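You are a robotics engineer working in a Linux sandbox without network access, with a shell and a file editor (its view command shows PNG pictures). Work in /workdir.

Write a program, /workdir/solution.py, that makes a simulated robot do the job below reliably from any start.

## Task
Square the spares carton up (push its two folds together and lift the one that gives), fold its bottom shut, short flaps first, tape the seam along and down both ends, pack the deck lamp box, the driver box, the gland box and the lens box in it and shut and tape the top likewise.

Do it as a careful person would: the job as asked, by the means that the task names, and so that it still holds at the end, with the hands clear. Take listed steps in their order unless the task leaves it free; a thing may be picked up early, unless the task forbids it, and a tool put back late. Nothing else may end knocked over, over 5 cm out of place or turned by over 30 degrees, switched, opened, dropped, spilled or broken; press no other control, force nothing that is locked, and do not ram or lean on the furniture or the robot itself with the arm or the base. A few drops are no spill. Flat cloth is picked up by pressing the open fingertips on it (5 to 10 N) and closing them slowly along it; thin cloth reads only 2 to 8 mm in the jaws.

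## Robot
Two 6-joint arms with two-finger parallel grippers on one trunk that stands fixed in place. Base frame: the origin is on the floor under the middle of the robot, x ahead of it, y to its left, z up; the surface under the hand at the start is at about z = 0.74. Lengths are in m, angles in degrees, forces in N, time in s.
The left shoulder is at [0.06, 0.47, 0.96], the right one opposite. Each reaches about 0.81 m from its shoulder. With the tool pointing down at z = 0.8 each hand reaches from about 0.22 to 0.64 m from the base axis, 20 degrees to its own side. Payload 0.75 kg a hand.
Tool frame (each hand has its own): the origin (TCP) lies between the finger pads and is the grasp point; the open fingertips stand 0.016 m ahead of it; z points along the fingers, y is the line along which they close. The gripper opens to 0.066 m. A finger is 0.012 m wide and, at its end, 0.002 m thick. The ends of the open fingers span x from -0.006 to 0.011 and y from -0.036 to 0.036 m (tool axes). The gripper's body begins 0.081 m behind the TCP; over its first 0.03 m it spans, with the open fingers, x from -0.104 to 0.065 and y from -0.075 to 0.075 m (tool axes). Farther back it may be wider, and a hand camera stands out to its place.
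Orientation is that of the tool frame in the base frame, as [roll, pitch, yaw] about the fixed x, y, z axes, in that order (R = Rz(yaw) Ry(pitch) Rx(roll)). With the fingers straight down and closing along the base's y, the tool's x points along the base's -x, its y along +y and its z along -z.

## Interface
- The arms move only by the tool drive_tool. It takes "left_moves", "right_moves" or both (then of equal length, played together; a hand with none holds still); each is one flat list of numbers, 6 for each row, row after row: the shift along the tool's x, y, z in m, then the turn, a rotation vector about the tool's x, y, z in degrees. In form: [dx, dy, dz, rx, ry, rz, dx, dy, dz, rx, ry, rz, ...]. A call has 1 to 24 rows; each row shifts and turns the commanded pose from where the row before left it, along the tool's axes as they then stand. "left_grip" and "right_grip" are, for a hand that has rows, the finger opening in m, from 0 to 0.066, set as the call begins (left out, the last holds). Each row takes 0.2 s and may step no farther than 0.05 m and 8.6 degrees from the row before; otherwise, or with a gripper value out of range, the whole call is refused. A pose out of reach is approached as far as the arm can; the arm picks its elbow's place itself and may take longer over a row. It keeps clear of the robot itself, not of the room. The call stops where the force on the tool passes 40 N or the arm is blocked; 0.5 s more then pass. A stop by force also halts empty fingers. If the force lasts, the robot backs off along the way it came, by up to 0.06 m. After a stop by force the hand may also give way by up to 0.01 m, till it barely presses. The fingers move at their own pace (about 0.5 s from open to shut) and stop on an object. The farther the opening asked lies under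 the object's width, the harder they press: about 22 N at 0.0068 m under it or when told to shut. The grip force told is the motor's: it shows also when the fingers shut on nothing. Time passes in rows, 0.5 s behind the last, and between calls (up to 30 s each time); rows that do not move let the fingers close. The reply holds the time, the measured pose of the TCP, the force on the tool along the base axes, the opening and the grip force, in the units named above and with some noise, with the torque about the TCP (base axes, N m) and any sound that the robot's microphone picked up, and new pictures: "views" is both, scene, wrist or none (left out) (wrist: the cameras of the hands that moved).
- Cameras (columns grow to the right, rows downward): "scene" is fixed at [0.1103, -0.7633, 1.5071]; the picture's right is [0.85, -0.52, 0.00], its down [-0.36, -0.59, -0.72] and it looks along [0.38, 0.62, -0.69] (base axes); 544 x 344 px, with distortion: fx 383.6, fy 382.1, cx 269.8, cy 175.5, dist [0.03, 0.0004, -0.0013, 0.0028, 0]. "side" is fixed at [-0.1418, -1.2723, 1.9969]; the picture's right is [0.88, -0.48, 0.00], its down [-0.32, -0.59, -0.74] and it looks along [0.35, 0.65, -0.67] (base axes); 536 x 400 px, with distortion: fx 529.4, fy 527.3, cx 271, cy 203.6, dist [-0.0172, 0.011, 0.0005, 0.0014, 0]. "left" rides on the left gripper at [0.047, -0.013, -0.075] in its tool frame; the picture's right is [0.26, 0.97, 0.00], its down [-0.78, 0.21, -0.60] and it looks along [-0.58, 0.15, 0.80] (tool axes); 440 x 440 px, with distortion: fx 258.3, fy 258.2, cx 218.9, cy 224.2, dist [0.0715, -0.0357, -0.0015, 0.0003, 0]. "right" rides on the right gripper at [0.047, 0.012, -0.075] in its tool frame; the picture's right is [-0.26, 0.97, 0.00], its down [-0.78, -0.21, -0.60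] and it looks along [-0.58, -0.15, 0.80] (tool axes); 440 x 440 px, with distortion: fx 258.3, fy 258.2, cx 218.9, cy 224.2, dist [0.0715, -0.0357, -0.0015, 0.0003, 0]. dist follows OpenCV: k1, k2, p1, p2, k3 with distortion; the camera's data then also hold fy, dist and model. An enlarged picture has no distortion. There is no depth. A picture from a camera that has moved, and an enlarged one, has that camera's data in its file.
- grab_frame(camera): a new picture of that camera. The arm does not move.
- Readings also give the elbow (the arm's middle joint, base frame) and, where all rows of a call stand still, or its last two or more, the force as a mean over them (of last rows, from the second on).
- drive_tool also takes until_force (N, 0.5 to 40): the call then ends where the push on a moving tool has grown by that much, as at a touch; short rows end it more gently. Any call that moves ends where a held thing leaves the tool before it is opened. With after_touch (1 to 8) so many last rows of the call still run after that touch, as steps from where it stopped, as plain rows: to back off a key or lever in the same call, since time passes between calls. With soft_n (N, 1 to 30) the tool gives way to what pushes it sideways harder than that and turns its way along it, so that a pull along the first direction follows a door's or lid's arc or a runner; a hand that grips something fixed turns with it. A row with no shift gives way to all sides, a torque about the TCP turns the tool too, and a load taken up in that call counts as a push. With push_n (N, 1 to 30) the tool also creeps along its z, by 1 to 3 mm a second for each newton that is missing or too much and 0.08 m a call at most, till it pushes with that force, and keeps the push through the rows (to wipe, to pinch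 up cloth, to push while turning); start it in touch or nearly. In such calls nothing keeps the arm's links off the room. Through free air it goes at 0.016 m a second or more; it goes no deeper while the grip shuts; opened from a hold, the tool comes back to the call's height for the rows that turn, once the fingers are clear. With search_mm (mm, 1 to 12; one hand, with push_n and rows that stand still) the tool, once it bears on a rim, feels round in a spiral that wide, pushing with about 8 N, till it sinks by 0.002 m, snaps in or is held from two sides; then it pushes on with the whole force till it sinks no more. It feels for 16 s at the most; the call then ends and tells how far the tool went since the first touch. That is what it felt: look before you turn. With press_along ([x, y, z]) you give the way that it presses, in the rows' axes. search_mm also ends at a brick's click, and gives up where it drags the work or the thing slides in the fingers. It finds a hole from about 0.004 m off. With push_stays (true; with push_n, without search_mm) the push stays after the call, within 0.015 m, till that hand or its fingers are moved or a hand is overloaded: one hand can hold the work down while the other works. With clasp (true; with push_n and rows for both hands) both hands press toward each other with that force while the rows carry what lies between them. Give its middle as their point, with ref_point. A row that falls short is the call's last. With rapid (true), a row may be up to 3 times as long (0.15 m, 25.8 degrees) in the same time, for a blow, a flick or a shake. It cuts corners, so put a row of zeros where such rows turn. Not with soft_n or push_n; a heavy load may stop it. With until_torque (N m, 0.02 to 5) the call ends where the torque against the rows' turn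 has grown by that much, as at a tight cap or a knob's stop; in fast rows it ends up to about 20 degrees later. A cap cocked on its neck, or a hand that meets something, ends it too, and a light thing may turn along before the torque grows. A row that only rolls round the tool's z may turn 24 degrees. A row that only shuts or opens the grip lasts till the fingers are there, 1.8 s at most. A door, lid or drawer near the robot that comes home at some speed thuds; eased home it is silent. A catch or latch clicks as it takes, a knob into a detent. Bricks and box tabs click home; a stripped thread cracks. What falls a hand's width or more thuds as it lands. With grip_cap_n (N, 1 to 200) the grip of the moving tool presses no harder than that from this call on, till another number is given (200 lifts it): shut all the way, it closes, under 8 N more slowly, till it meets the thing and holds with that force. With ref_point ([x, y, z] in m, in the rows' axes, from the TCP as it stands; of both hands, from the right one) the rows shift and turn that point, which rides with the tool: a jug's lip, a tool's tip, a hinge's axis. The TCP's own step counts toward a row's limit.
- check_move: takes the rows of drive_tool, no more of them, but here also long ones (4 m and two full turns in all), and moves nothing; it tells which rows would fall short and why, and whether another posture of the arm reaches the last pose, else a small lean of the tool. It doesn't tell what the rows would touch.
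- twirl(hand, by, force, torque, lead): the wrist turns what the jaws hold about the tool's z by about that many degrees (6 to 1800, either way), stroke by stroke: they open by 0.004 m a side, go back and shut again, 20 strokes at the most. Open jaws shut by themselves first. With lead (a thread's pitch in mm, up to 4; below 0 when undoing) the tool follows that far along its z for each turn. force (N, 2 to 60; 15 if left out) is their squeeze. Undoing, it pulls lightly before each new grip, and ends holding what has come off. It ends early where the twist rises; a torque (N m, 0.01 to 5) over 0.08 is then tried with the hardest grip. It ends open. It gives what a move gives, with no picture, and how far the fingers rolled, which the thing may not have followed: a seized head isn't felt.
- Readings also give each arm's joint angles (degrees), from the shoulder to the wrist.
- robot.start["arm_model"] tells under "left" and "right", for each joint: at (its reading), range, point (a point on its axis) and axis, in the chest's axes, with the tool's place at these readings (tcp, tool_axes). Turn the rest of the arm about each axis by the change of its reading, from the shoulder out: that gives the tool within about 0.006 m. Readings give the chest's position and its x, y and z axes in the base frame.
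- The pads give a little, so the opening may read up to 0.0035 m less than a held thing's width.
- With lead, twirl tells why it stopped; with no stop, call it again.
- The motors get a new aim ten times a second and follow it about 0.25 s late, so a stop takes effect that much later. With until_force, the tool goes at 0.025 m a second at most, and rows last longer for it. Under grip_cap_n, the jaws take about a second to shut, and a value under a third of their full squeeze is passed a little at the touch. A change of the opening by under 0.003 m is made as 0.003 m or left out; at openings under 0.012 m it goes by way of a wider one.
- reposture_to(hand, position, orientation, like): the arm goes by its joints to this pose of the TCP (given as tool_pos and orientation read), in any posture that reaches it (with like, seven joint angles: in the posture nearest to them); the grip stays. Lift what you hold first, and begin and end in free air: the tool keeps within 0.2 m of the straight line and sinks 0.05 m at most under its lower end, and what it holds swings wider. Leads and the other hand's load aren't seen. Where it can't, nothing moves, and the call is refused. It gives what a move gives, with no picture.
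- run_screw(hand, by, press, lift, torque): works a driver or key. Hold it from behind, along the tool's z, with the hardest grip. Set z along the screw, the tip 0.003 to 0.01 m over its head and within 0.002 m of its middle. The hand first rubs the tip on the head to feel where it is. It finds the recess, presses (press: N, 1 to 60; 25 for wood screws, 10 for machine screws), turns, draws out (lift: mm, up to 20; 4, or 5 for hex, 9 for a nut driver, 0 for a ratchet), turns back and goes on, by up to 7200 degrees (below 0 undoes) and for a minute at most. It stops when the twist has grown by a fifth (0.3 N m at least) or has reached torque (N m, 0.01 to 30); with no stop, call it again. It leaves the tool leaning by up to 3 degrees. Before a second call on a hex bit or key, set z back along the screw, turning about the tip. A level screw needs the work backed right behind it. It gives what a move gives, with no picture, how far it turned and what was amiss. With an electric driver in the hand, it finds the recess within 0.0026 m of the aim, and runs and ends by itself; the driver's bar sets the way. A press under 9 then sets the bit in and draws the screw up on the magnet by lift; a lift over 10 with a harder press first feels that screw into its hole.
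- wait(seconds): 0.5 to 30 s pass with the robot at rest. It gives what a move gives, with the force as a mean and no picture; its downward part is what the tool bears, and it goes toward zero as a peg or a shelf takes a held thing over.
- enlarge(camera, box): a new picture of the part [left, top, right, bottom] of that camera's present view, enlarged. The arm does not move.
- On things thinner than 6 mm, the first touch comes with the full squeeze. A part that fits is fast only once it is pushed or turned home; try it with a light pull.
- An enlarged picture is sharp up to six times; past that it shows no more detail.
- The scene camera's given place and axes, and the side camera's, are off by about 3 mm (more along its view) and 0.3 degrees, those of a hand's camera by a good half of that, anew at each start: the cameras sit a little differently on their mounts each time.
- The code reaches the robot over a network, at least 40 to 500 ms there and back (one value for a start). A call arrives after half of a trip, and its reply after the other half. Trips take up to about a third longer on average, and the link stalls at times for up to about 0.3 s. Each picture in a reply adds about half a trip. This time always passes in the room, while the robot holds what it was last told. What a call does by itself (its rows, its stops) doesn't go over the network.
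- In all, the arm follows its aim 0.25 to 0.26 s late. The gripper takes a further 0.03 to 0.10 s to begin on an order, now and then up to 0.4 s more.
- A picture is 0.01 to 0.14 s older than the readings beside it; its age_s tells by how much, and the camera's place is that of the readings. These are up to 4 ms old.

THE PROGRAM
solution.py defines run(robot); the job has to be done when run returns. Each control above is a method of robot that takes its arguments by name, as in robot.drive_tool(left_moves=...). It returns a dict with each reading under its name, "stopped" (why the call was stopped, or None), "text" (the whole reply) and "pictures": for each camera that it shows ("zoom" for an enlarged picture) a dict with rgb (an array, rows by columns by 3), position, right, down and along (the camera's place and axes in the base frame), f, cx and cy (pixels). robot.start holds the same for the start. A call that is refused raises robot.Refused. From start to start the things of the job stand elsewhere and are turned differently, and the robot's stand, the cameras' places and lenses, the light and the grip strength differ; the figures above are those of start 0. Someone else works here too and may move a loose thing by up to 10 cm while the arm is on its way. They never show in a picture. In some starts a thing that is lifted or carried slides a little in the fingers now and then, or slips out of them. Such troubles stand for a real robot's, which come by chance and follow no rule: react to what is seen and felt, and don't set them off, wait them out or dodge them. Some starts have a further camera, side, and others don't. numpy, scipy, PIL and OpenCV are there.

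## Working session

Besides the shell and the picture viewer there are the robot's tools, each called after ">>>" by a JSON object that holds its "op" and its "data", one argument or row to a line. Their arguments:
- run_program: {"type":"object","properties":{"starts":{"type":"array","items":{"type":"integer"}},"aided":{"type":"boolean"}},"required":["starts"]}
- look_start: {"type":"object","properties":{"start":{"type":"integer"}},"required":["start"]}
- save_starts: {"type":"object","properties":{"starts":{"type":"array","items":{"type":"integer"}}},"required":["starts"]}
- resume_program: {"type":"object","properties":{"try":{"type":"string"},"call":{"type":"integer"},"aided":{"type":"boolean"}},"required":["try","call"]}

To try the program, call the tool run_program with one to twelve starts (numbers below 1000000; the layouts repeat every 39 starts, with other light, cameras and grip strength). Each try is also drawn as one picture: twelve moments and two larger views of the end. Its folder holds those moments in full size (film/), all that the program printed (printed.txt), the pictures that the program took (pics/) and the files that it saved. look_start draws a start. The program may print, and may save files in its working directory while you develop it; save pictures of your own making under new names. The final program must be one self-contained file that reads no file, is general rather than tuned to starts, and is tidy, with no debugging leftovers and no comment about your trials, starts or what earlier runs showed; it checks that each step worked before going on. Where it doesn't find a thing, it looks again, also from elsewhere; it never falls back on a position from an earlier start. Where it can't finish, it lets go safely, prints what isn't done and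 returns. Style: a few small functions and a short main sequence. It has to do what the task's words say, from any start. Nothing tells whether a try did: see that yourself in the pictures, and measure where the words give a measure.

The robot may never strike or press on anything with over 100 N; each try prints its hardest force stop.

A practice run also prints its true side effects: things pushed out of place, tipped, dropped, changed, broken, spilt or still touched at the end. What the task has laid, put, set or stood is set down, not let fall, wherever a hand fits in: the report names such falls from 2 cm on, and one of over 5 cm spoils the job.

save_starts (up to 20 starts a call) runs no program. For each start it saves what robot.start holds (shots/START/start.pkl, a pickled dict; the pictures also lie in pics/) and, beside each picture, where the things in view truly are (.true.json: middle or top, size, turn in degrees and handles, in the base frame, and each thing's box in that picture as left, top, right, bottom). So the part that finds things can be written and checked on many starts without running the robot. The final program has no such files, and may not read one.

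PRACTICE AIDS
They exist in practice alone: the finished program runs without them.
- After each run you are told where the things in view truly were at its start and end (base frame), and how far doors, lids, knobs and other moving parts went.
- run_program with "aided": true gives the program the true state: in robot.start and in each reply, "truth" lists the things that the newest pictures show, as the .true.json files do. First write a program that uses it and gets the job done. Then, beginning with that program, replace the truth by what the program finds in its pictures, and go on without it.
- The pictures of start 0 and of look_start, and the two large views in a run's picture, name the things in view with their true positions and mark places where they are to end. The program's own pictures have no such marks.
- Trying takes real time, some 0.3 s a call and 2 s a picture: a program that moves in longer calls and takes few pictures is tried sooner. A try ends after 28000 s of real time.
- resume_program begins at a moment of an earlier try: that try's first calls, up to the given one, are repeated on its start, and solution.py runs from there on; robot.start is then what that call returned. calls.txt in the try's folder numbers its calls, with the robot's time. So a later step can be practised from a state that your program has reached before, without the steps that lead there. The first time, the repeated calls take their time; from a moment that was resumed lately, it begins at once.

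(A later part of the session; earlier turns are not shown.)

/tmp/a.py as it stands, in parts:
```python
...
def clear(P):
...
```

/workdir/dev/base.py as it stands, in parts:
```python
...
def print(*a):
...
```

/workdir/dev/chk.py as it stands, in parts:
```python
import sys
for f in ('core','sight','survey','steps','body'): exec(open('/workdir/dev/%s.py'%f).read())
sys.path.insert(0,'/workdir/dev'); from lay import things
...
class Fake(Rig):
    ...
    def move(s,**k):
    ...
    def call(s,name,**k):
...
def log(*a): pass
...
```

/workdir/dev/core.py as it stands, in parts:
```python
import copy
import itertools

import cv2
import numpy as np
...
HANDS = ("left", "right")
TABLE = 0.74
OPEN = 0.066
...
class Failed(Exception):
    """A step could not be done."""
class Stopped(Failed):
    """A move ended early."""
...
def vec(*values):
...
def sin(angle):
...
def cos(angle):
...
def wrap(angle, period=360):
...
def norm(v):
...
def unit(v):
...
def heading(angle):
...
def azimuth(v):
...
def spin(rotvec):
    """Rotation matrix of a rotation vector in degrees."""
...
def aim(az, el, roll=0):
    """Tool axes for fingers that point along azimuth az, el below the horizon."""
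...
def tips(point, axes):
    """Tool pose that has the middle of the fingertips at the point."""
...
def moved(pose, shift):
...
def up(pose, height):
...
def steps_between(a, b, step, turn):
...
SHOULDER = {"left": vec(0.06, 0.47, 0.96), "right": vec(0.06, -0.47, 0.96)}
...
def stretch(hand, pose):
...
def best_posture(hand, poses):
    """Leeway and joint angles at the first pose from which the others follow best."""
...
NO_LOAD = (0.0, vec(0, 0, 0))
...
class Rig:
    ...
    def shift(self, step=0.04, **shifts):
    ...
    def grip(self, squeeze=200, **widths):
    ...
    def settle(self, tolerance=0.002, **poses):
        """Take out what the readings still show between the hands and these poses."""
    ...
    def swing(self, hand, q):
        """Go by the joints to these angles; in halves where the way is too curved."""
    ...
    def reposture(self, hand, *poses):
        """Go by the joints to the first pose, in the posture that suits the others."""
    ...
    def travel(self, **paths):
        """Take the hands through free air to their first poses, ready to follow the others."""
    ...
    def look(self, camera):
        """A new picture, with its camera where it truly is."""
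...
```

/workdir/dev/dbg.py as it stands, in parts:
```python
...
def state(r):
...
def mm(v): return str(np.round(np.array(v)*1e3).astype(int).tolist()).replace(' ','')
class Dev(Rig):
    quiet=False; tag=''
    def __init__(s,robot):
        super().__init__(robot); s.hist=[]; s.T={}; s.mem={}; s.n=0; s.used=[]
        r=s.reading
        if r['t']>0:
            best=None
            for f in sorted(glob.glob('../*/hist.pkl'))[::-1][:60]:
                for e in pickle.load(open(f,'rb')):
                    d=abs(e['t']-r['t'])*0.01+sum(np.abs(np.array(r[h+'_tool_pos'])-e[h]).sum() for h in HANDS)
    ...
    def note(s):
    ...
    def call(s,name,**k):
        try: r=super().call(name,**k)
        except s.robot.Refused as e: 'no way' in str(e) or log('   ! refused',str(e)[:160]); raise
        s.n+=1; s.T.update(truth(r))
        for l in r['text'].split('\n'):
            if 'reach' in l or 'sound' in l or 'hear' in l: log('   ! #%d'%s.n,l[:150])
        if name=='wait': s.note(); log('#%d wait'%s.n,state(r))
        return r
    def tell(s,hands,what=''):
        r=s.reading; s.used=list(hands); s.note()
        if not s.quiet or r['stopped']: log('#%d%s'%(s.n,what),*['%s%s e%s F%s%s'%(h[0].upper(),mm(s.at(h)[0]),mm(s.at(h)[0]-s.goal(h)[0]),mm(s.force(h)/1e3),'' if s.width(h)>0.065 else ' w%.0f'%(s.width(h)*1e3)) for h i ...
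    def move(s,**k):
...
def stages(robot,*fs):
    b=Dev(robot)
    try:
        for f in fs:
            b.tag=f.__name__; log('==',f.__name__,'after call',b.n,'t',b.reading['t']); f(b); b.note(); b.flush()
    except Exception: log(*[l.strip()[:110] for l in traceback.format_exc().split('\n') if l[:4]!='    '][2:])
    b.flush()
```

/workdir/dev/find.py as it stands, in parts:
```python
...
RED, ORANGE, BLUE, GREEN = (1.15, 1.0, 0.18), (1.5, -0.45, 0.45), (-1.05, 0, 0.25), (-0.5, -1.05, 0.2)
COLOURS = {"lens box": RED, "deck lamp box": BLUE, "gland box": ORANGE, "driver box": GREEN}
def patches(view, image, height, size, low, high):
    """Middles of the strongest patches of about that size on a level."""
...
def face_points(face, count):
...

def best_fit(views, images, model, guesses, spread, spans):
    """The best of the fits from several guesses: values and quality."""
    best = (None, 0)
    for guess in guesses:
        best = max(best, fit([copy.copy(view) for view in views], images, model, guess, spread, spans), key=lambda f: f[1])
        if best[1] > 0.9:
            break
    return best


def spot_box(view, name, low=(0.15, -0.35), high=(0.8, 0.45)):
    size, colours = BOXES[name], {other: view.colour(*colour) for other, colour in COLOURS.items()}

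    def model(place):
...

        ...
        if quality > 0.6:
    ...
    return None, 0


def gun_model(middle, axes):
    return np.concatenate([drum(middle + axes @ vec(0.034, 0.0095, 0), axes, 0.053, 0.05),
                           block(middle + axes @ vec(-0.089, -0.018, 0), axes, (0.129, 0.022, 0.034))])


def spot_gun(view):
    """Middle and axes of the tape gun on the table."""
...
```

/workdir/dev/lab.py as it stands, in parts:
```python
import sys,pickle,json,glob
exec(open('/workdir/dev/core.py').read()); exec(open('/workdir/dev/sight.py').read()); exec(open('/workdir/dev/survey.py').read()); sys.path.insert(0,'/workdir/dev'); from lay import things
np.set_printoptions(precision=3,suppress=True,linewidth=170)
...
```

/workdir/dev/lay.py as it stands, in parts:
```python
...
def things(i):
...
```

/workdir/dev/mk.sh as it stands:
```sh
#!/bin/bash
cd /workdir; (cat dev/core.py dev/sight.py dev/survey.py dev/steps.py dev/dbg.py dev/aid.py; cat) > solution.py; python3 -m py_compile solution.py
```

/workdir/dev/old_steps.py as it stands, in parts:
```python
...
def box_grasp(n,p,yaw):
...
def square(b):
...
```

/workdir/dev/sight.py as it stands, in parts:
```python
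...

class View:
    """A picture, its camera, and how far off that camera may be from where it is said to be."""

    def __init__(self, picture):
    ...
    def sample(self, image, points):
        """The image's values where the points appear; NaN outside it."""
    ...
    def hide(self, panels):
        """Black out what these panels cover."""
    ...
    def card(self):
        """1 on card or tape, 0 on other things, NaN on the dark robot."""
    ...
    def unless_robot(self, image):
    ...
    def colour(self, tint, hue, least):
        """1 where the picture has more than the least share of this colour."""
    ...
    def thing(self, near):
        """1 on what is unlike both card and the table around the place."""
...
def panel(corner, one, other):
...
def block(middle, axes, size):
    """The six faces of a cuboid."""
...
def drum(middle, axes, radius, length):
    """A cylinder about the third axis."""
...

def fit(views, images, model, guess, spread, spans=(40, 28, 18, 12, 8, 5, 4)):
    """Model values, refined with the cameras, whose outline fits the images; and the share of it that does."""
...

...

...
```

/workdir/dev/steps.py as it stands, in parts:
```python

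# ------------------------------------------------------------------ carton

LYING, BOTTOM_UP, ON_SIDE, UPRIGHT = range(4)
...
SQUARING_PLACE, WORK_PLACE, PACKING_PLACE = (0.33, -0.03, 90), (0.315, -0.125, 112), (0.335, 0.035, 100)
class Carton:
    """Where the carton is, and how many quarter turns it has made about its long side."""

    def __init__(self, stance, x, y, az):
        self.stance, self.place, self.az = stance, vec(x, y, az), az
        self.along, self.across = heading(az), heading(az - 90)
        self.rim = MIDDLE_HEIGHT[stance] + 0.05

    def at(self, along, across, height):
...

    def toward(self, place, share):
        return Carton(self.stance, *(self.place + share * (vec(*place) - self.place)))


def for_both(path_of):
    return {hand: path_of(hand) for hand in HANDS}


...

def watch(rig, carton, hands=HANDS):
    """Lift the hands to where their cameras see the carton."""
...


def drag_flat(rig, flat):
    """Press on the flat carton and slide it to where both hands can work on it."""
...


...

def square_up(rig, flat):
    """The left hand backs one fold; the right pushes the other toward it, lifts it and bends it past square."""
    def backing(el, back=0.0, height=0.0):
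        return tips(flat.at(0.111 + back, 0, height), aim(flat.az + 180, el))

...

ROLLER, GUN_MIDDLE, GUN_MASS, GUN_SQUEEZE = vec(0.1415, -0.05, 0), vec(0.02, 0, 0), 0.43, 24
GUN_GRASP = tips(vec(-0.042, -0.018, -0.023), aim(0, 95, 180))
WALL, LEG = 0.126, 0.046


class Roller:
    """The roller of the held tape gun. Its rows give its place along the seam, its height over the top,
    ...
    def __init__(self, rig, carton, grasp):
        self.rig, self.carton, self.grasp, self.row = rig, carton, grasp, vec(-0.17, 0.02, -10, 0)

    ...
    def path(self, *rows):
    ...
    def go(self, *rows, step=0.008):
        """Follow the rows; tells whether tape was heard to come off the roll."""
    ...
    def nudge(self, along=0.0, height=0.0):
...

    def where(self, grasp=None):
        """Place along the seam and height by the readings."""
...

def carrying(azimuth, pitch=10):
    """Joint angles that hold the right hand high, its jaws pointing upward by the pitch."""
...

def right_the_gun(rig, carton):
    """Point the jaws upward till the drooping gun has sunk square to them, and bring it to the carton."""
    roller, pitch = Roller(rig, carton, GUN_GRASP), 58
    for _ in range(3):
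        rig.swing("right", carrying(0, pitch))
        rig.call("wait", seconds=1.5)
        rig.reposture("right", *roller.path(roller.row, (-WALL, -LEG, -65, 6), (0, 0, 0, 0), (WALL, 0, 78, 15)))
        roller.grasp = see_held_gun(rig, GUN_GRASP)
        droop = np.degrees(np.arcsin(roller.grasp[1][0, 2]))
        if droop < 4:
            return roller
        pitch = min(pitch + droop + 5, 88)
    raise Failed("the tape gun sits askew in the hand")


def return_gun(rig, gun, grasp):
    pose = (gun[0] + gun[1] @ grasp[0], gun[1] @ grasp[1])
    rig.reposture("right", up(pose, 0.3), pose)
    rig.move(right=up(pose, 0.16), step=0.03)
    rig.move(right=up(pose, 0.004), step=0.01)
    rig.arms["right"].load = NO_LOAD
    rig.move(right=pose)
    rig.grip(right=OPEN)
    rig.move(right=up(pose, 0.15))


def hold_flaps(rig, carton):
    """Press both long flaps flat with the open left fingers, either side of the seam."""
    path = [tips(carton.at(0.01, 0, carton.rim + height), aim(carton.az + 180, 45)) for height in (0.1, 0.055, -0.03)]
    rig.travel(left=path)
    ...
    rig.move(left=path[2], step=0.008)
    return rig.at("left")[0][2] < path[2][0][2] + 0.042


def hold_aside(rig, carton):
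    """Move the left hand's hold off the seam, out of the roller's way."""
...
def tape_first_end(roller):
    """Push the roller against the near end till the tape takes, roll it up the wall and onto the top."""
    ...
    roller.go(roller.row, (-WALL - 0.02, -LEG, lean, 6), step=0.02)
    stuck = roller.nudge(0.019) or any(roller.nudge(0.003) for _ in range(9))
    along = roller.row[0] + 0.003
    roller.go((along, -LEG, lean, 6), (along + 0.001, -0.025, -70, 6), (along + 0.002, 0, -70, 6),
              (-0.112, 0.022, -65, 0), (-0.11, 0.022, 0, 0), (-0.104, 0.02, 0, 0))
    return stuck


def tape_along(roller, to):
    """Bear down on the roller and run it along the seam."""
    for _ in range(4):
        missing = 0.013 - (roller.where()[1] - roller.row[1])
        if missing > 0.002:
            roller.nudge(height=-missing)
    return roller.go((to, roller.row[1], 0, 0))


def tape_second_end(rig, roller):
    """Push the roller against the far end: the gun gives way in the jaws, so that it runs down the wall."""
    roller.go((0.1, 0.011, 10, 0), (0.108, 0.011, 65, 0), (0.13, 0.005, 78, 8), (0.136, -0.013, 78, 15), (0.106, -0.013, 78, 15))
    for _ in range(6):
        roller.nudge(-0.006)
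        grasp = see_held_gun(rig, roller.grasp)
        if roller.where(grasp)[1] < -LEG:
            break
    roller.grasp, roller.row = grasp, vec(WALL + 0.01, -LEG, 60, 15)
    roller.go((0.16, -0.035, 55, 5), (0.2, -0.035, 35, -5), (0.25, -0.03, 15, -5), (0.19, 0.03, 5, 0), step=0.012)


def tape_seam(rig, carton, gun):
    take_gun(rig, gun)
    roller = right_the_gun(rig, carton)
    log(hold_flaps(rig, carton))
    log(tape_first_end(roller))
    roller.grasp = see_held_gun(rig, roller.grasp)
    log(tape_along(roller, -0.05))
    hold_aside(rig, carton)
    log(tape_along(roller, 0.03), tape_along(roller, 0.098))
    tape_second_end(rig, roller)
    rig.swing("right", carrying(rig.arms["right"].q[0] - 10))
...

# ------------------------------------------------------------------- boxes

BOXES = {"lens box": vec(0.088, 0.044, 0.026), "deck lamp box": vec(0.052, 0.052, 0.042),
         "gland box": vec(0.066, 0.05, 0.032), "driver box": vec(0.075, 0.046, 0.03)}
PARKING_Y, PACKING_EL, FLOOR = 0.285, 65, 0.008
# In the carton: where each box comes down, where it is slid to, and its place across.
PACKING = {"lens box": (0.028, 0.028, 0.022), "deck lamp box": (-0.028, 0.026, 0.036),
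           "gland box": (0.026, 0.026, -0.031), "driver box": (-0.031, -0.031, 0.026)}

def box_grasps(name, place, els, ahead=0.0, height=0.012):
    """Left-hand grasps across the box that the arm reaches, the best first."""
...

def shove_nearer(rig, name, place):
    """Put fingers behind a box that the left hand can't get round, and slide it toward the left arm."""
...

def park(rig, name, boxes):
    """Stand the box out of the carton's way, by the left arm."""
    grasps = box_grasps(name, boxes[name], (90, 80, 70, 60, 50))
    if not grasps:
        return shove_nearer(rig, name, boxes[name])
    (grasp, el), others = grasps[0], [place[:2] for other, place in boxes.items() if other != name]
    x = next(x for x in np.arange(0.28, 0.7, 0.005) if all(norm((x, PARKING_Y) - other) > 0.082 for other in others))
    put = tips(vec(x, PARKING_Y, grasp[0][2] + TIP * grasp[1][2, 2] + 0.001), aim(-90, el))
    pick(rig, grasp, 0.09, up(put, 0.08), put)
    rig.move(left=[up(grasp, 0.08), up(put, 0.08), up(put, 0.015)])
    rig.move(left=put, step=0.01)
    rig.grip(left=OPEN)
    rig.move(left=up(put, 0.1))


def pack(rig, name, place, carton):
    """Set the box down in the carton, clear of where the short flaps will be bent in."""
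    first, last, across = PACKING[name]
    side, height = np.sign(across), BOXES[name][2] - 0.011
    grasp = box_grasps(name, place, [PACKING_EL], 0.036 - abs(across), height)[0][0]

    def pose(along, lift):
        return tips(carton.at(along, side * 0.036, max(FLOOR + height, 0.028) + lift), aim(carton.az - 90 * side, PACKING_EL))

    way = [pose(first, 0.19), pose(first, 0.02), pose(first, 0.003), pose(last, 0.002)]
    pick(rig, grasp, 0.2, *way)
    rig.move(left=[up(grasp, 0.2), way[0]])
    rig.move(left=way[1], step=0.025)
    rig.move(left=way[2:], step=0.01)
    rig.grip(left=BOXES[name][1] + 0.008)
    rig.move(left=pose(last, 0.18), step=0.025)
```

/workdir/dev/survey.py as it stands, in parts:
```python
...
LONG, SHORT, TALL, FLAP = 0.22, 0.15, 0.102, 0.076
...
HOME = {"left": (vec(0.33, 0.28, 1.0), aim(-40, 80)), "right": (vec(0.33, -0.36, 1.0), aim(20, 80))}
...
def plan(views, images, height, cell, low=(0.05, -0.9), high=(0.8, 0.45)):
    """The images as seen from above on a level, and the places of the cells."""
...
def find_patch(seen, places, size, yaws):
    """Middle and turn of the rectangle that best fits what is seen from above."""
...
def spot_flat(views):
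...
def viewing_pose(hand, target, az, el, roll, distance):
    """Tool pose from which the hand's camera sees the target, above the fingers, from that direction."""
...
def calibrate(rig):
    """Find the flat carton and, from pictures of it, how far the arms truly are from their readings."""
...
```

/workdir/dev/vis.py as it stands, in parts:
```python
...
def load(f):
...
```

```bash
cd /workdir; cp dev/steps.py dev/steps_072.py; cp dev/aid.py dev/aid_072.py; python3 - <<'E'
s=open('dev/steps.py').read()
# split: things (Carton etc.) go before find.py
a=s.index('def for_both')
head=s[:a]; s=s[a:]
a=s.index('def watch'); b=s.index('def drag_flat'); s=s[:a]+s[b:]
s=s.replace('''ROLLER, GUN_MIDDLE, GUN_MASS, GUN_SQUEEZE = vec(0.1415, -0.05, 0), vec(0.02, 0, 0), 0.43, 24
GUN_GRASP = tips(vec(-0.042, -0.018, -0.023), aim(0, 95, 180))
WALL, LEG = 0.126, 0.046
''','''GUN_MIDDLE, GUN_MASS, GUN_SQUEEZE = vec(0.02, 0, 0), 0.43, 24
WALL, LEG = 0.126, 0.046
''')
s=s.replace('''def square_up(rig, flat):
    """The left hand backs one fold; the right pushes the other toward it, lifts it and bends it past square."""
''','''def square_up(rig, flat):
    """The left hand backs one fold; the right pushes the other toward it, lifts it and bends it past square."""
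''')
a=s.index('    def where(self'); b=s.index('def carrying')
s=s[:a]+'''    def height(self):
        (point, axes), (at, turn) = self.rig.at("right"), self.grasp
        return (point + axes @ turn.T @ (ROLLER - at))[2] - self.carton.at(0, 0, self.carton.rim + 0.002)[2]


def on_gun(place, grasp=GUN_GRASP):
    return vec(*place[:2], GUN_HEIGHT) + spin(Z * place[2]) @ grasp[0], spin(Z * place[2]) @ grasp[1]


def holds_gun(rig):
    return rig.arms["right"].load[0] and 0.017 < rig.width("right") < 0.036


def take_gun(rig, place):
    """Pick the gun up by its handle; gives the place where it lay."""
    place, grasp = close_in(rig, "right", place, spot_gun, on_gun, 0.3)
    rig.grip(right=0, squeeze=GUN_SQUEEZE)
    if not 0.019 < rig.width("right") < 0.027:
        raise Stopped("the fingers missed the tape gun's handle")
    rig.arms["right"].load = (GUN_MASS, GUN_GRASP[1].T @ (GUN_MIDDLE - GUN_GRASP[0]))
    rig.move(right=up(grasp, 0.15), step=0.015)
    rig.move(right=up(grasp, 0.3), step=0.025)
    return place


'''+s[b:]
s=s.replace('''def right_the_gun''','''def right_the_gun''')
a=s.index('def right_the_gun'); b=s.index('def hold_flaps')
s=s[:a]+'''def right_the_gun(rig, carton):
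    """Point the jaws upward till the drooping gun has sunk square to them, and bring it to the carton."""
    roller, pitch = Roller(rig, carton, GUN_GRASP), 58
    for _ in range(3):
        rig.swing("right", carrying(0, pitch))
        rig.call("wait", seconds=1.5)
        rig.reposture("right", *roller.path(roller.row, (-WALL, -LEG, -65, 6), (0, 0, 0, 0), (WALL, 0, 78, 15)))
        roller.grasp = see_held_gun(rig, carton)
        droop = np.degrees(np.arcsin(roller.grasp[1][0, 2]))
        if droop < 4:
            return roller
        pitch = min(pitch + droop + 5, 88)
    raise Stopped("the tape gun sits askew in the hand")


def return_gun(rig, place):
    pose = on_gun(place)
    rig.swing("right", carrying(rig.arms["right"].q[0] - 10))
    rig.swing("right", carrying(0))
    rig.reposture("right", up(pose, 0.3), pose)
    rig.move(right=up(pose, 0.16), step=0.03)
    rig.move(right=up(pose, 0.002), step=0.01)
    rig.arms["right"].load = NO_LOAD
    rig.move(right=pose)
    rig.grip(right=OPEN)
    rig.move(right=up(pose, 0.15))


'''+s[b:]
s=s.replace("vec(-0.17, 0.02, -10, 0)","vec(-0.17, 0.035, -40, 0)")
s=s.replace("    return rig.at(\"left\")[0][2] < path[2][0][2] + 0.042\n","    if rig.at(\"left\")[0][2] > path[2][0][2] + 0.046:\n        raise Stopped(\"the flaps don't lie flat\")\n")
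s=s.replace("roller.where()[1] - roller.row[1]","roller.height() - roller.row[1]")
s=s.replace('''    stuck = roller.nudge(0.019) or any(roller.nudge(0.003) for _ in range(9))
''','''    roller.nudge(0.019) or any(roller.nudge(0.003) for _ in range(9))
''').replace("    return stuck\n","").replace("    return roller.go((to, roller.row[1], 0, 0))","    roller.go((to, roller.row[1], 0, 0))")
a=s.index('def tape_second_end'); b=s.index('# ------------------------------------------------------------------- boxes')
s=s[:a]+'''def tape_second_end(rig, roller):
    """Push the roller against the far end: the gun turns in the jaws, so that it runs down the wall. Then cut."""
    shut = rig.width("right")
    roller.go((0.1, 0.011, 10, 0), (0.108, 0.011, 65, 0), (0.13, 0.005, 78, 8), (0.136, -0.013, 78, 15), (0.106, -0.013, 78, 15))
    while roller.row[0] > 0.07 and rig.width("right") < shut + 0.0034:
        roller.nudge(-0.006)
    roller.grasp, roller.row = (roller.grasp[0], spin(Z * 15) @ roller.grasp[1]), vec(WALL + 0.01, -LEG, 60, 15)
    roller.go((0.16, -0.035, 55, 5), (0.2, -0.035, 35, -5), (0.25, -0.03, 15, -5), (0.19, 0.03, 5, 0), step=0.012)


def lay_tape(rig, carton):
    roller = right_the_gun(rig, carton)
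    hold_flaps(rig, carton)
    tape_first_end(roller)
    tape_along(roller, -0.05)
    hold_aside(rig, carton)
    tape_along(roller, 0.03)
    tape_along(roller, 0.098)
    tape_second_end(rig, roller)


'''+s[b:]
s=s.replace('''BOXES = {"lens box": vec(0.088, 0.044, 0.026), "deck lamp box": vec(0.052, 0.052, 0.042),
         "gland box": vec(0.066, 0.05, 0.032), "driver box": vec(0.075, 0.046, 0.03)}
''','')
s=s.replace("PARKING_Y, PACKING_EL, FLOOR = 0.285, 65, 0.008","PARKING_Y, PACKING_EL, FLOOR = 0.285, 65, 0.008")
a=s.index('def box_grasps'); b=s.index('def shove_nearer')
s=s[:a]+'''def box_grasp(name, place, els=(90, 80, 70, 60, 50), ahead=0.0, height=0.012):
    """The best grasp across the box that the left arm reaches, if any."""
    options = []
    for el, turn in itertools.product(els, range(0, 360, 90 if name == "deck lamp box" else 180)):
        az = place[2] + turn
        grasp = tips(vec(*place[:2], TABLE + height) + ahead * heading(az), aim(az, el))
        if stretch("left", grasp) < 0.588 and best_posture("left", [hover(grasp), up(grasp, 0.05), grasp])[0] > 4:
            options.append((abs(wrap(az - azimuth(grasp[0] - SHOULDER["left"]))) / 20 - el, grasp))
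    return min(options, key=lambda o: o[0])[1] if options else None


def packing_grasp(name, place):
    return box_grasp(name, place, [PACKING_EL], 0.036 - abs(PACKING[name][2]), BOXES[name][2] - 0.011)


def take_box(rig, name, place, grasp_at, lift):
    grasp = close_in(rig, "left", place, partial(spot_box, name), partial(grasp_at, name), lift)[1]
    rig.grip(left=0)
    if not -0.005 < rig.width("left") - BOXES[name][1] < 0.004:
        raise Stopped(f"the fingers missed the {name}")
    return grasp


'''+s[b:]
a=s.index('def park(')
s=s[:a]+'''def park(rig, name, boxes):
    """Stand the box out of the carton's way, by the left arm; gives its new place."""
    if box_grasp(name, boxes[name]) is None:
        return shove_nearer(rig, name, boxes[name])
    grasp = take_box(rig, name, boxes[name], box_grasp, 0.08)
    x = max(np.arange(0.28, 0.6, 0.005), key=lambda x: min(0.082, 0.082, *[
        norm((x, PARKING_Y) - place[:2]) for other, place in boxes.items() if other != name]))
    put = tips(vec(x, PARKING_Y, TABLE + 0.013), aim(-90, -np.degrees(np.arcsin(np.clip(grasp[1][2, 2], -1, 1)))))
    rig.move(left=up(grasp, 0.08))
    rig.travel(left=[up(put, 0.08), put])
    rig.move(left=[up(put, 0.015), put], step=0.015)
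    rig.grip(left=OPEN)
    rig.move(left=up(put, 0.1))
    return vec(x, PARKING_Y, 90)


def pack(rig, name, place, carton):
    """Set the box down in the carton, clear of where the short flaps will be bent in."""
    first, last, across = PACKING[name]
    side, height = np.sign(across), max(FLOOR + BOXES[name][2] - 0.011, 0.028)

    def pose(along, lift):
        return tips(carton.at(along, side * 0.036, height + lift), aim(carton.az - 90 * side, PACKING_EL))

    way = [pose(first, 0.19), pose(first, 0.02), pose(first, 0.003), pose(last, 0.002)]
    rig.move(left=up(take_box(rig, name, place, packing_grasp, 0.2), 0.2))
    rig.travel(left=way)
    rig.move(left=way[1], step=0.025)
    rig.move(left=way[2:], step=0.01)
    rig.grip(left=BOXES[name][1] + 0.008)
    rig.move(left=pose(last, 0.18), step=0.025)
    return True
'''
s=s.replace('''def drag_flat''','''def hover(grasp):
    return moved(grasp, 0.03 * Z - 0.08 * grasp[1][:, 2])


def close_in(rig, hand, place, spot, grasp_at, lift):
    """Put the open fingers round a thing, after a look from just above; gives its place and the grasp."""
    grasp = grasp_at(place)
    for _ in range(3):
        rig.travel(**{hand: [hover(grasp), up(grasp, 0.05), grasp, up(grasp, lift)]})
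        open_fingers(rig, hand)
        aimed, place = grasp, spot(rig.look(hand), place[:2] - 0.15, place[:2] + 0.15)
        grasp = None if place is None else grasp_at(place)
        if grasp is None:
            break
        if steps_between(aimed, grasp, 0.02, 15) == 1:
            rig.move(**{hand: [up(grasp, 0.05), grasp]}, step=0.025)
            rig.settle(**{hand: grasp})
            return place, grasp
    raise Stopped("a thing is no longer where it was seen")


def drag_flat''')
s='\n\n# ------------------------------------------------------------------- steps\n\n'+s
open('dev/steps.py','w').write(s)

head=head.replace('------------------------------------------------------------------ carton','------------------------------------------------------------------ things')
head=head.replace('''END = {''','''BOXES = {"lens box": vec(0.088, 0.044, 0.026), "deck lamp box": vec(0.052, 0.052, 0.042),
         "gland box": vec(0.066, 0.05, 0.032), "driver box": vec(0.075, 0.046, 0.03)}
GUN_HEIGHT, ROLLER, GUN_GRASP = TABLE + 0.029, vec(0.1415, -0.05, 0), tips(vec(-0.042, -0.018, -0.023), aim(0, 95, 180))
END = {''')
head=head.replace('''    def __init__(self, stance, x, y, az):
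        self.stance, self.place, self.az = stance, vec(x, y, az), az
''','''    def __init__(self, stance, x, y, az, shear=0.0, *flaps):
        self.stance, self.place, self.az, self.shear, self.flaps = stance, vec(x, y, az), az, shear, flaps or (0, 0, 0, 0)
''')
head=head.replace('''    def toward(self''','''    def near(self, place, tolerance):
        return norm((self.place - place) / tolerance) < 1

    def model(self):
        axes = np.column_stack([self.along, self.across, Z * cos(self.shear) + self.along * sin(self.shear)])
        if self.stance in (LYING, ON_SIDE):
            width = 0.254 if self.stance == LYING else 0.179
            return block(self.at(0, width / 2 - 0.127, 0) + 0.0775 * axes[:, 2], axes, (0.229, width, 0.155))
        hinges = [(end * 0.113 * self.along, 0.074 * self.across) for end in (1, -1)]
        hinges += [(end * 0.077 * self.across, 0.112 * self.along) for end in (1, -1)]
        flaps = [panel(self.at(0, 0, self.rim) + out - half, 2 * half, FLAP * (Z * cos(angle) - unit(out) * sin(angle)))
                 for (out, half), angle in zip(hinges, self.flaps)]
        return np.concatenate([block(self.at(0, 0, self.rim / 2 + 0.001), axes, (0.229, 0.155, self.rim + 0.002)), flaps])

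    def toward(self''')
head+='''def gun_model(middle, axes):
    roll = drum(middle + axes @ vec(0.034, 0.0095, 0), axes, 0.053, 0.05)
    handle = block(middle + axes @ vec(-0.089, -0.018, 0), axes, (0.129, 0.022, 0.034))
    tape = panel(middle + axes @ vec(0.074, 0.044, -0.024), axes @ vec(0.072, -0.082, 0), axes @ vec(0, 0, 0.048))
    return np.concatenate([roll, handle, [tape]])
'''
open('dev/things.py','w').write(head)

s=open('dev/find.py').read()
a=s.index('def spot_box')
s=s[:a]+'''def spot_box(name, view, low=(0.15, -0.35), high=(0.8, 0.45)):
    """Place and turn of a box on the table, if the view shows it."""
    size, colours = BOXES[name], {other: view.colour(*colour) for other, colour in COLOURS.items()}

    def model(place):
        return block(vec(*place[:2], TABLE + size[2] / 2), spin(Z * place[2]), size)

    for near in patches(view, colours[name], size[2], 0.06, low, high):
        image, scale = view.thing(near), view.lens[0, 0] / norm(view.eye - vec(*near, TABLE)) / 1000
        seen, places = plan([view], [image], size[2] * 0.7, 0.003, near - 0.07, near + 0.07)
        seen[np.linalg.norm(places[..., :2] - near, axis=2) > 0.066] = 0
        rough = find_patch(seen, places, size[:2] + 0.008, range(0, 180, 15))
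        guesses = [rough + (0, 0, turn) for turn in (0, 90, 45)] + [vec(*near, rough[2])]
        place, quality = best_fit([view], [image], model, guesses, vec(0.02, 0.02, 30),
                                  [int(mm * scale) + 3 for mm in (16, 10, 6, 3, 2)])
        if quality > 0.6:
            top = face_points(model(place)[-1], 16)
            shares = {other: np.nanmean(view.sample(image, top)) for other, image in colours.items()}
            if max(shares, key=shares.get) == name and np.mean(view.sample(view.tint, top) < 0.22) > 0.25:
                return place
    return None


def spot_gun(view, low=(0.18, -0.9), high=(0.72, -0.3)):
    """Place and turn of the tape gun on the table, if the view shows it."""
    def model(place):
        return gun_model(vec(*place[:2], GUN_HEIGHT), spin(Z * place[2]))

    colours = np.maximum(view.colour(*RED), view.colour(*ORANGE))
    for near in patches(view, colours, 0.04, 0.1, low, high):
        image, scale = view.thing(near), view.lens[0, 0] / norm(view.eye - vec(*near, TABLE)) / 1000

        def handle(yaw):
            points = vec(*near, TABLE + 0.04) + np.linspace((-0.18, -0.027, 0), (-0.075, -0.027, 0), 12) @ spin(Z * yaw).T
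            return np.nansum(view.sample(colours + 0.3 * image, points))

        yaw = max(range(-180, 180, 4), key=handle)
        guess = vec(*near, yaw) - spin(Z * yaw) @ vec(0.034, 0.0095, 0)
        place, quality = best_fit([view], [image], model, [guess + (0, 0, turn) for turn in (0, 8, -8)],
                                  vec(0.02, 0.02, 15), [int(mm * scale) + 3 for mm in (25, 14, 8, 4, 2)])
        if quality > 0.55:
            return place
    return None


def open_fingers(rig, *hands):
    if any(rig.width(hand) < OPEN - 0.005 for hand in hands):
        rig.grip(**{hand: OPEN for hand in hands})


def look_at(rig, target, distance, **directions):
    """Views of the target by the named hands, each along its azimuth and elevation."""
    rig.travel(**{hand: [viewing_pose(hand, target, *direction, 0, distance)] for hand, direction in directions.items()})
    open_fingers(rig, *directions)
    return [rig.look(hand) for hand in directions]


def views_from_both_sides(rig, target):
    for az, el, distance in ((58, 50, 0.43), (42, 60, 0.46), (70, 45, 0.46)):
        yield look_at(rig, target, distance, left=(-az, el), right=(az, el))


def find_boxes(rig, names, carton=None):
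    boxes = {}
    for x, y, az, el in ((0.4, 0.1, -45, 68), (0.38, 0.25, -10, 70), (0.48, -0.02, -70, 62), (0.3, 0.05, -20, 70),
                         (0.52, 0.2, -30, 60))[::1 if carton is None else 1]:
        view, = look_at(rig, vec(x, y + (0 if carton is None else 0.12), TABLE), 0.45, left=(az, el))
        if carton:
            view.hide(carton.model())
        places = {name: spot_box(name, view) for name in names if name not in boxes}
        boxes.update({name: place for name, place in places.items() if place is not None})
        if len(boxes) == len(names):
            break
    return boxes


def find_gun(rig):
    for x, y, az in ((0.42, -0.6, -10), (0.42, -0.45, 15), (0.4, -0.7, -35), (0.32, -0.55, 0)):
        place = spot_gun(*look_at(rig, vec(x, y, TABLE), 0.44, right=(az, 64)))
        if place is not None:
            return place
    raise Failed("the tape gun wasn't found")


def see_held_gun(rig, carton):
    """The right tool's pose on the gun that it holds, as the left camera shows it."""
    def grasp(values):
        return GUN_GRASP[0] + values[:3], aim(0, 95 + values[3], 180)

    def model(values):
        (point, axes), (at, turn) = rig.at("right"), grasp(values)
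        return gun_model(point - axes @ turn.T @ at, axes @ turn.T)

    for turn, el in ((0, 35), (-12, 45), (8, 28)):
        view, = look_at(rig, rig.at("right")[0] - 0.04 * Z, 0.45, left=(carton.az + 180 + turn, el))
        image = view.unless_robot(np.maximum(view.colour(*RED), view.colour(*ORANGE)))
        values, quality = best_fit([view], [image], model, [vec(-0.004, 0, 0, el) for el in (0, -15, 10, -35)],
                                   vec(0.008, 0.001, 0.004, 15), (24, 14, 8, 5, 4), 0.6)
        if quality > 0.4:
            return grasp(values)
    raise Stopped("the tape gun wasn't seen in the hand")


def see_flat(rig, flat):
    for views in views_from_both_sides(rig, flat.at(-0.075, 0, 0.05)):
        place, quality = best_fit(views, [view.card() for view in views], flat_model,
                                  [flat.place - (0, 0, 90), spot_flat(views)], vec(0.03, 0.03, 10))
        if quality > 0.75:
            return Carton(LYING, *place + (0, 0, 90))
    raise Failed("the flat carton wasn't found")


def see_carton(rig, *expected):
    """The carton as it is, given what it may be like; it keeps the views that showed it."""
    for views in views_from_both_sides(rig, expected[0].at(0, 0, 0.1)):
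        images, fits = [view.card() for view in views], []
        rough = find_patch(*plan(views, images, 0.08, 0.01), (0.25, 0.19), np.arange(-40, 41, 10) + expected[0].az)
        for guess in expected:
            values, quality = best_fit(
                views, images, lambda values: Carton(guess.stance, *values).model(),
                [vec(*place, guess.shear, *guess.flaps) for place in (guess.place, rough)],
                vec(0.03, 0.03, 10, 12 if guess.stance == LYING else 0.01, 6, 6, 12, 12), enough=0.8)
            fits.append((quality, Carton(guess.stance, *values)))
            if quality > 0.82:
                break
        quality, carton = max(fits, key=lambda f: f[0])
        if quality > 0.65:
            carton.views = views
            return carton
    raise Failed("the carton wasn't found")


def is_taped(carton):
    """Whether the long flaps are shut, and tape lies along the seam and down both ends."""
    def share(views, places):
        def looks(view, across):
            points = np.array([carton.at(along, across, carton.rim + height) for along, height in places])
            return np.array([view.sample(layer, points) for layer in (view.tint, np.log(view.rgb[..., 0]))])

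        change = [looks(view, 0) - (looks(view, 0.05) + looks(view, -0.05)) / 2 for view in views]
        return np.mean(np.any([(np.abs(tint) > 0.18) | (light > 0.13) for tint, light in change], 0))

    shares = [share(carton.views, [(along, 0.002) for along in np.linspace(-0.1, 0.1, 21)])]
    shares += [share([view], [(END[view.hand] * 0.115, -depth) for depth in np.linspace(0.008, 0.034, 8)]) for view in carton.views]
    carton.shares = shares
    return min(carton.flaps[2:]) > 80 and min(shares) > 0.8
'''
s=s.replace('''def best_fit(views, images, model, guesses, spread, spans):
    """The best of the fits from several guesses: values and quality."""
    best = (None, 0)
    for guess in guesses:
        best = max(best, fit([copy.copy(view) for view in views], images, model, guess, spread, spans), key=lambda f: f[1])
        if best[1] > 0.9:
            break
    return best
''','''def best_fit(views, images, model, guesses, spread, spans=SPANS, enough=0.88):
    """Values and quality of the best of the fits from several guesses."""
    best = (None, -1)
    for guess in guesses:
        best = max(best, fit([copy.copy(view) for view in views], images, model, guess, spread, spans), key=lambda f: f[1])
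        if best[1] > enough:
            break
    return best
''').replace('[::1 if carton is None else 1]','')
open('dev/find.py','w').write(s)
s=open('dev/sight.py').read()
s=s.replace("spans=(40, 28, 18, 12, 8, 5, 4))","spans=SPANS)").replace("class View:","SPANS = (40, 28, 18, 12, 8, 5, 4)\n\n\nclass View:")
open('dev/sight.py','w').write(s)
s=open('dev/core.py').read()
s=s.replace("import itertools\n","import itertools\nfrom functools import partial\n")
open('dev/core.py','w').write(s)
E
cat > dev/job.py <<'E'


# ----------------------------------------------------------------- the job

def clear_hands(rig):
    """Draw the hands back and up. The tape gun stays in the hand."""
    for hand in HANDS:
        if hand == "left" or not holds_gun(rig):
            rig.arms[hand].load = NO_LOAD
            with suppress(Failed):
                rig.grip(**{hand: min(rig.width(hand) + 0.012, OPEN)})
    for hand in HANDS:
        point, axes = rig.at(hand)
        if point[2] < 1.1:
            with suppress(Failed):
                rig.move(**{hand: [(point - 0.03 * axes[:, 2], axes), (point - 0.04 * axes[:, 2] + 0.13 * Z, axes)]}, step=0.02)


def tried(rig, step, *arguments):
    """What the step gives; None, and the hands clear, if it broke off."""
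    try:
        return step(rig, *arguments)
    except Stopped as trouble:
        print("Trying again:", trouble)
        clear_hands(rig)
        return None


def park_boxes(rig):
    boxes, checked = {}, False
    for _ in range(16):
        if len(boxes) < len(BOXES):
            boxes, checked = find_boxes(rig, BOXES), True
        waiting = [name for name in boxes if boxes[name][1] < PARKING_Y - 0.035]
        if not waiting and checked:
            return
        if not waiting:
            boxes = {}
            continue
        name = max(waiting, key=lambda name: boxes[name][1] + (box_grasp(name, boxes[name]) is not None))
        boxes[name], checked = tried(rig, park, name, boxes), False
        if boxes[name] is None:
            del boxes[name]
    raise Failed("the boxes couldn't be put aside")


def open_up(rig, flat):
    for _ in range(7):
        flat = see_flat(rig, flat)
        if not flat.near(SQUARING_PLACE, (0.012, 0.025, 6)):
            tried(rig, drag_flat, flat)
            flat = Carton(LYING, *SQUARING_PLACE)
            continue
        tried(rig, square_up, flat)
        carton = see_carton(rig, *[Carton(LYING, *flat.place, shear) for shear in (0, -40, -70, -86)])
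        if abs(carton.shear) < 12:
            return carton
    raise Failed("the carton couldn't be squared up")


def turn_over(rig, carton, *places):
    """Give the carton a quarter turn for each place."""
    first = carton.stance
    for _ in range(len(places) + 3):
        place = places[carton.stance - first]
        tried(rig, tumble, carton, place)
        carton = see_carton(rig, Carton(carton.stance + 1, *place), carton)
        if carton.stance == first + len(places):
            return carton
    raise Failed("the carton couldn't be turned over")


def bring(rig, carton, place):
    for _ in range(4):
        tried(rig, slide, carton, place)
        carton = see_carton(rig, Carton(carton.stance, *place), carton)
        if carton.near(place, (0.012, 0.02, 3)):
            return carton
    raise Failed("the carton couldn't be slid into place")


def fold_shut(rig, carton):
    for _ in range(3):
        tried(rig, fold_short_flaps, carton)
        carton = see_carton(rig, carton.folded(85, 0), carton.folded(40, 0))
        if min(carton.flaps[:2]) > 65 and tried(rig, fold_long_flaps, carton):
            carton = see_carton(rig, carton.folded(85, 45))
            if min(carton.flaps[2:]) > 28:
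                return carton
        carton = see_carton(rig, carton.folded(85, 0), carton.folded(85, 30), carton.folded(30, 0))
    raise Failed("the flaps couldn't be folded shut")


def tape(rig, carton):
    lay = None
    for _ in range(4):
        place = tried(rig, take_gun, find_gun(rig))
        if place is None:
            continue
        lay = rig.gun_place = place if lay is None else lay
        tried(rig, lay_tape, carton)
        if holds_gun(rig):
            tried(rig, return_gun, lay)
        rig.shift(left=Z * 0.1 + carton.along * 0.06)
        carton = see_carton(rig, carton.folded(88, 90), carton.folded(85, 45))
        if is_taped(carton):
            return carton
    raise Failed("the seam couldn't be taped")


def pack_boxes(rig, carton):
    rig.travel(right=[HOME["right"]])
    for name in BOXES:
        for _ in range(5):
            boxes = find_boxes(rig, [name], carton)
            if name not in boxes:
                raise Failed(f"the {name} wasn't found")
            if packing_grasp(name, boxes[name]) is None:
                tried(rig, park, name, boxes)
            elif tried(rig, pack, name, boxes[name], carton):
                break
        else:
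            raise Failed(f"the {name} couldn't be packed")
    return see_carton(rig, carton)
E
python3 - <<'E'
s=open('/workdir/dev/core.py').read()
s=s.replace("from functools import partial\n","from contextlib import suppress\nfrom functools import partial\n")
open('/workdir/dev/core.py','w').write(s)
s=open('/workdir/dev/things.py').read()
s=s.replace("    def model(self):","""    def folded(self, short, long):
        return Carton(self.stance, *self.place, 0, short, short, long, long)

    def model(self):""")
open('/workdir/dev/things.py','w').write(s)
E
cat > dev/aid.py <<'E'
def true_carton(b,stance):
    l,r=vec(*b.T['left wall']['centre']),vec(*b.T['right wall']['centre'])
    return Carton(stance,*(l+r)[:2]/2,azimuth(l-r))
def gun_truth(b,G0):
    t=b.T['red tape gun']; c=vec(*t['centre']); hp=vec(*t['handles'][0])
    mk=lambda w: G0@spin(Y*w[1])@spin(vec(w[0],0,w[2]))
    def res(w):
        G=mk(w)
        return np.r_[(c+G@vec(-0.0935,-0.017,0)-hp)/0.0007,(np.degrees(np.arccos(np.clip(G[2,2],-1,1)))-t['tilt'])/0.4,wrap(azimuth(G[:,0])-t['yaw'])*np.hypot(*G[:2,0])/0.4,w/(1.5,60,3)]
    return c,mk(least_squares(res,np.ones(3)).x)
Q=[0]; RIG=[None]
def wrapf(name):
    def deco(g):
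        f=globals()[name]
        globals()[name]=lambda *a,**k:g(f,*a,**k)
    return deco
def safe(f):
    try: return f()
    except Exception as e: return ''
@wrapf('best_fit')
def _(f,*a,**k):
    r=f(*a,**k); Q[0]=r[1]; return r
@wrapf('spot_box')
def _(f,n,v,*a):
    p=f(n,v,*a); b=RIG[0]; t=b.T.get(n)
    log('  box#%d'%b.n,n[:4],'hover' if a else '',*(('NONE',t and t['centre']) if p is None else (mm(p[:2]),'%.0f'%p[2],'q%.2f'%Q[0],safe(lambda:'err %s %.0f t%d'%(mm(p[:2]-t['centre'][:2]),wrap(p[2]-t['yaw']-(90 if n=='gland box' else 0),90 if 'lamp' in n else 180),t['tilt'])))))
    return p
@wrapf('spot_gun')
def _(f,v,*a):
    p=f(v,*a); b=RIG[0]; t=b.T.get('red tape gun')
    log('  gun#%d'%b.n,'hover' if a else '',*(('NONE q%.2f'%Q[0],t and t['centre']) if p is None else (mm(p[:2]),'%.0f'%p[2],'q%.2f'%Q[0],safe(lambda:'err %s %.0f'%(mm(p[:2]-t['centre'][:2]),wrap(p[2]-t['yaw']))))))
    if p is None and a and t and LENIENT: return vec(*t['centre'][:2],t['yaw'])
    return p
def tell_grip(g): z=g[1][:,2]; return '%s el%.0f'%(mm(g[0]),np.degrees(np.arctan2(-z[2],z[0])))
@wrapf('see_held_gun')
def _(f,b,c):
    try: g=f(b,c)
    except Stopped:
        if not LENIENT: raise
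        g=None
    if 'red tape gun' not in b.T: log('  held#%d'%b.n,tell_grip(g),'q%.2f'%Q[0]); return g
    p,R=b.at('right'); cc,G=gun_truth(b,R@GUN_GRASP[1].T); t=(G.T@(p-cc),G.T@R); rol=lambda g:R@g[1].T@(ROLLER-g[0])
    log('  held#%d'%b.n,g and tell_grip(g),'q%.2f'%Q[0],'true',tell_grip(t),g and mm(np.array([c.along,c.across,Z])@(rol(g)-rol(t))),'w%.1f'%(b.width('right')*1e3))
    return t if LENIENT and (g is None or norm(rol(g)-rol(t))>0.015) else g
@wrapf('see_flat')
def _(f,b,c):
    c=f(b,c); t=b.T.get('spares carton')
    log('  flat#%d'%b.n,mm(c.place[:2]),'%.1f'%c.az,'q%.2f'%Q[0],safe(lambda:'err %s %.1f'%(mm(c.place[:2]-t['centre'][:2]),wrap(c.az-t['yaw']-180)))); return c
@wrapf('see_carton')
def _(f,b,*e):
    c=f(b,*e); t=safe(lambda:true_carton(b,c.stance))
    log('  carton#%d'%b.n,c.stance,mm(c.place[:2]),'%.1f'%c.az,np.round(c.flaps if c.stance%2 else c.shear).astype(int),'q%.2f'%Q[0],t and 'err %s %.1f'%(mm(c.place[:2]-t.place[:2]),c.az-t.az),state(dict(truth=b.T.values())).split(' c[')[0]); return c
@wrapf('is_taped')
def _(f,c):
    r=f(c); log('  taped',r,np.round(c.shares,2)); return r
@wrapf('tried')
def _(f,b,step,*a):
    log(' >#%d t%.0f'%(b.n,b.reading['t']),step.__name__,*[x for x in a if isinstance(x,str)]); return f(b,step,*a)
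@wrapf('clear_hands')
def _(f,b): log('  CLEAR',sys.exc_info()[1]); return f(b)
@wrapf('tape_second_end')
def _(f,b,r):
    f(b,r); log('  ends',b.heard[-40:])
_nudge=Roller.nudge
def _n2(s,along=0.0,height=0.0):
    r=_nudge(s,along,height); NUD.append('%.0f/%.0f%s%s'%(s.row[0]*1e3,s.row[1]*1e3,'r' if r else '',' w%.1f'%(s.rig.width('right')*1e3) if s.rig.width('right')>0.0223 else '')); return r
Roller.nudge=_n2; NUD=[]
@wrapf('return_gun')
def _(f,b,p): log('  nudges',', '.join(NUD)); NUD.clear(); return f(b,p)
LENIENT=False
def cur(b): return Carton(*b.mem['c'])
def keep(b,c): b.mem['c']=(c.stance,*c.place,c.shear,*c.flaps)
def s_cal(b):
    p=calibrate(b); t=b.T.get('spares carton'); keep(b,Carton(LYING,*p+(0,0,90)))
    log('  flat',mm(p[:2]),safe(lambda:'err %s %.1f'%(mm(p[:2]-t['centre'][:2]),p[2]-t['yaw']-90)))
def s_park(b): park_boxes(b)
def stage(f,*a):
    def s(b): keep(b,f(b,cur(b),*a))
    s.__name__=f.__name__; return s
def s_packed(b):
    c=true_carton(b,UPRIGHT)
    for m in BOXES:
        d=vec(*b.T[m]['centre'])-c.at(0,0,0); log('   ',m[:4],mm((d@c.along,d@c.across,d[2])),round(wrap(b.T[m]['yaw']-c.az,90)),b.T[m]['tilt'])
ALL=[s_cal,s_park,stage(open_up),stage(turn_over,(0.335,-0.05,90)),stage(bring,WORK_PLACE),stage(fold_shut),stage(tape),
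     stage(turn_over,(0.355,-0.06,95),(0.335,-0.04,95)),stage(bring,PACKING_PLACE),stage(pack_boxes),lambda b:safe(lambda:s_packed(b)),stage(bring,WORK_PLACE),stage(fold_shut),stage(tape)]
E
python3 - <<'E'
s=open('/workdir/dev/dbg.py').read()
s=s.replace("quiet=False; tag=''","quiet=True; tag=''").replace("    b=Dev(robot)\n","    b=RIG[0]=Dev(robot)\n").replace("(r['stopped'] or '')[:75]","(r['stopped'] or '')[:170]")
s=s.replace("if 'reach' in l or 'sound' in l or 'hear' in l:","if 'reach' in l or 'sound' in l or 'hear' in l and l.replace('rip','').replace('snap','').strip(' ,')!='heard:':").replace("if name=='wait': s.note(); log('#%d wait'%s.n,state(r))","if name=='wait': s.note()")
open('/workdir/dev/dbg.py','w').write(s)
E
sed -i 's#dev/survey.py dev/steps.py#dev/survey.py dev/things.py dev/find.py dev/steps.py dev/job.py#' dev/mk.sh
sed -i "s/('core','sight','survey','steps','body')/('core','sight','survey','things','find','steps','job','body')/" dev/chk.py
echo "LENIENT=True
def run(robot): stages(robot,*ALL)" | dev/mk.sh; python3 -m pyflakes solution.py 2>/dev/null | head; wc solution.py
```

```text
 1580  8656 73957 solution.py
```

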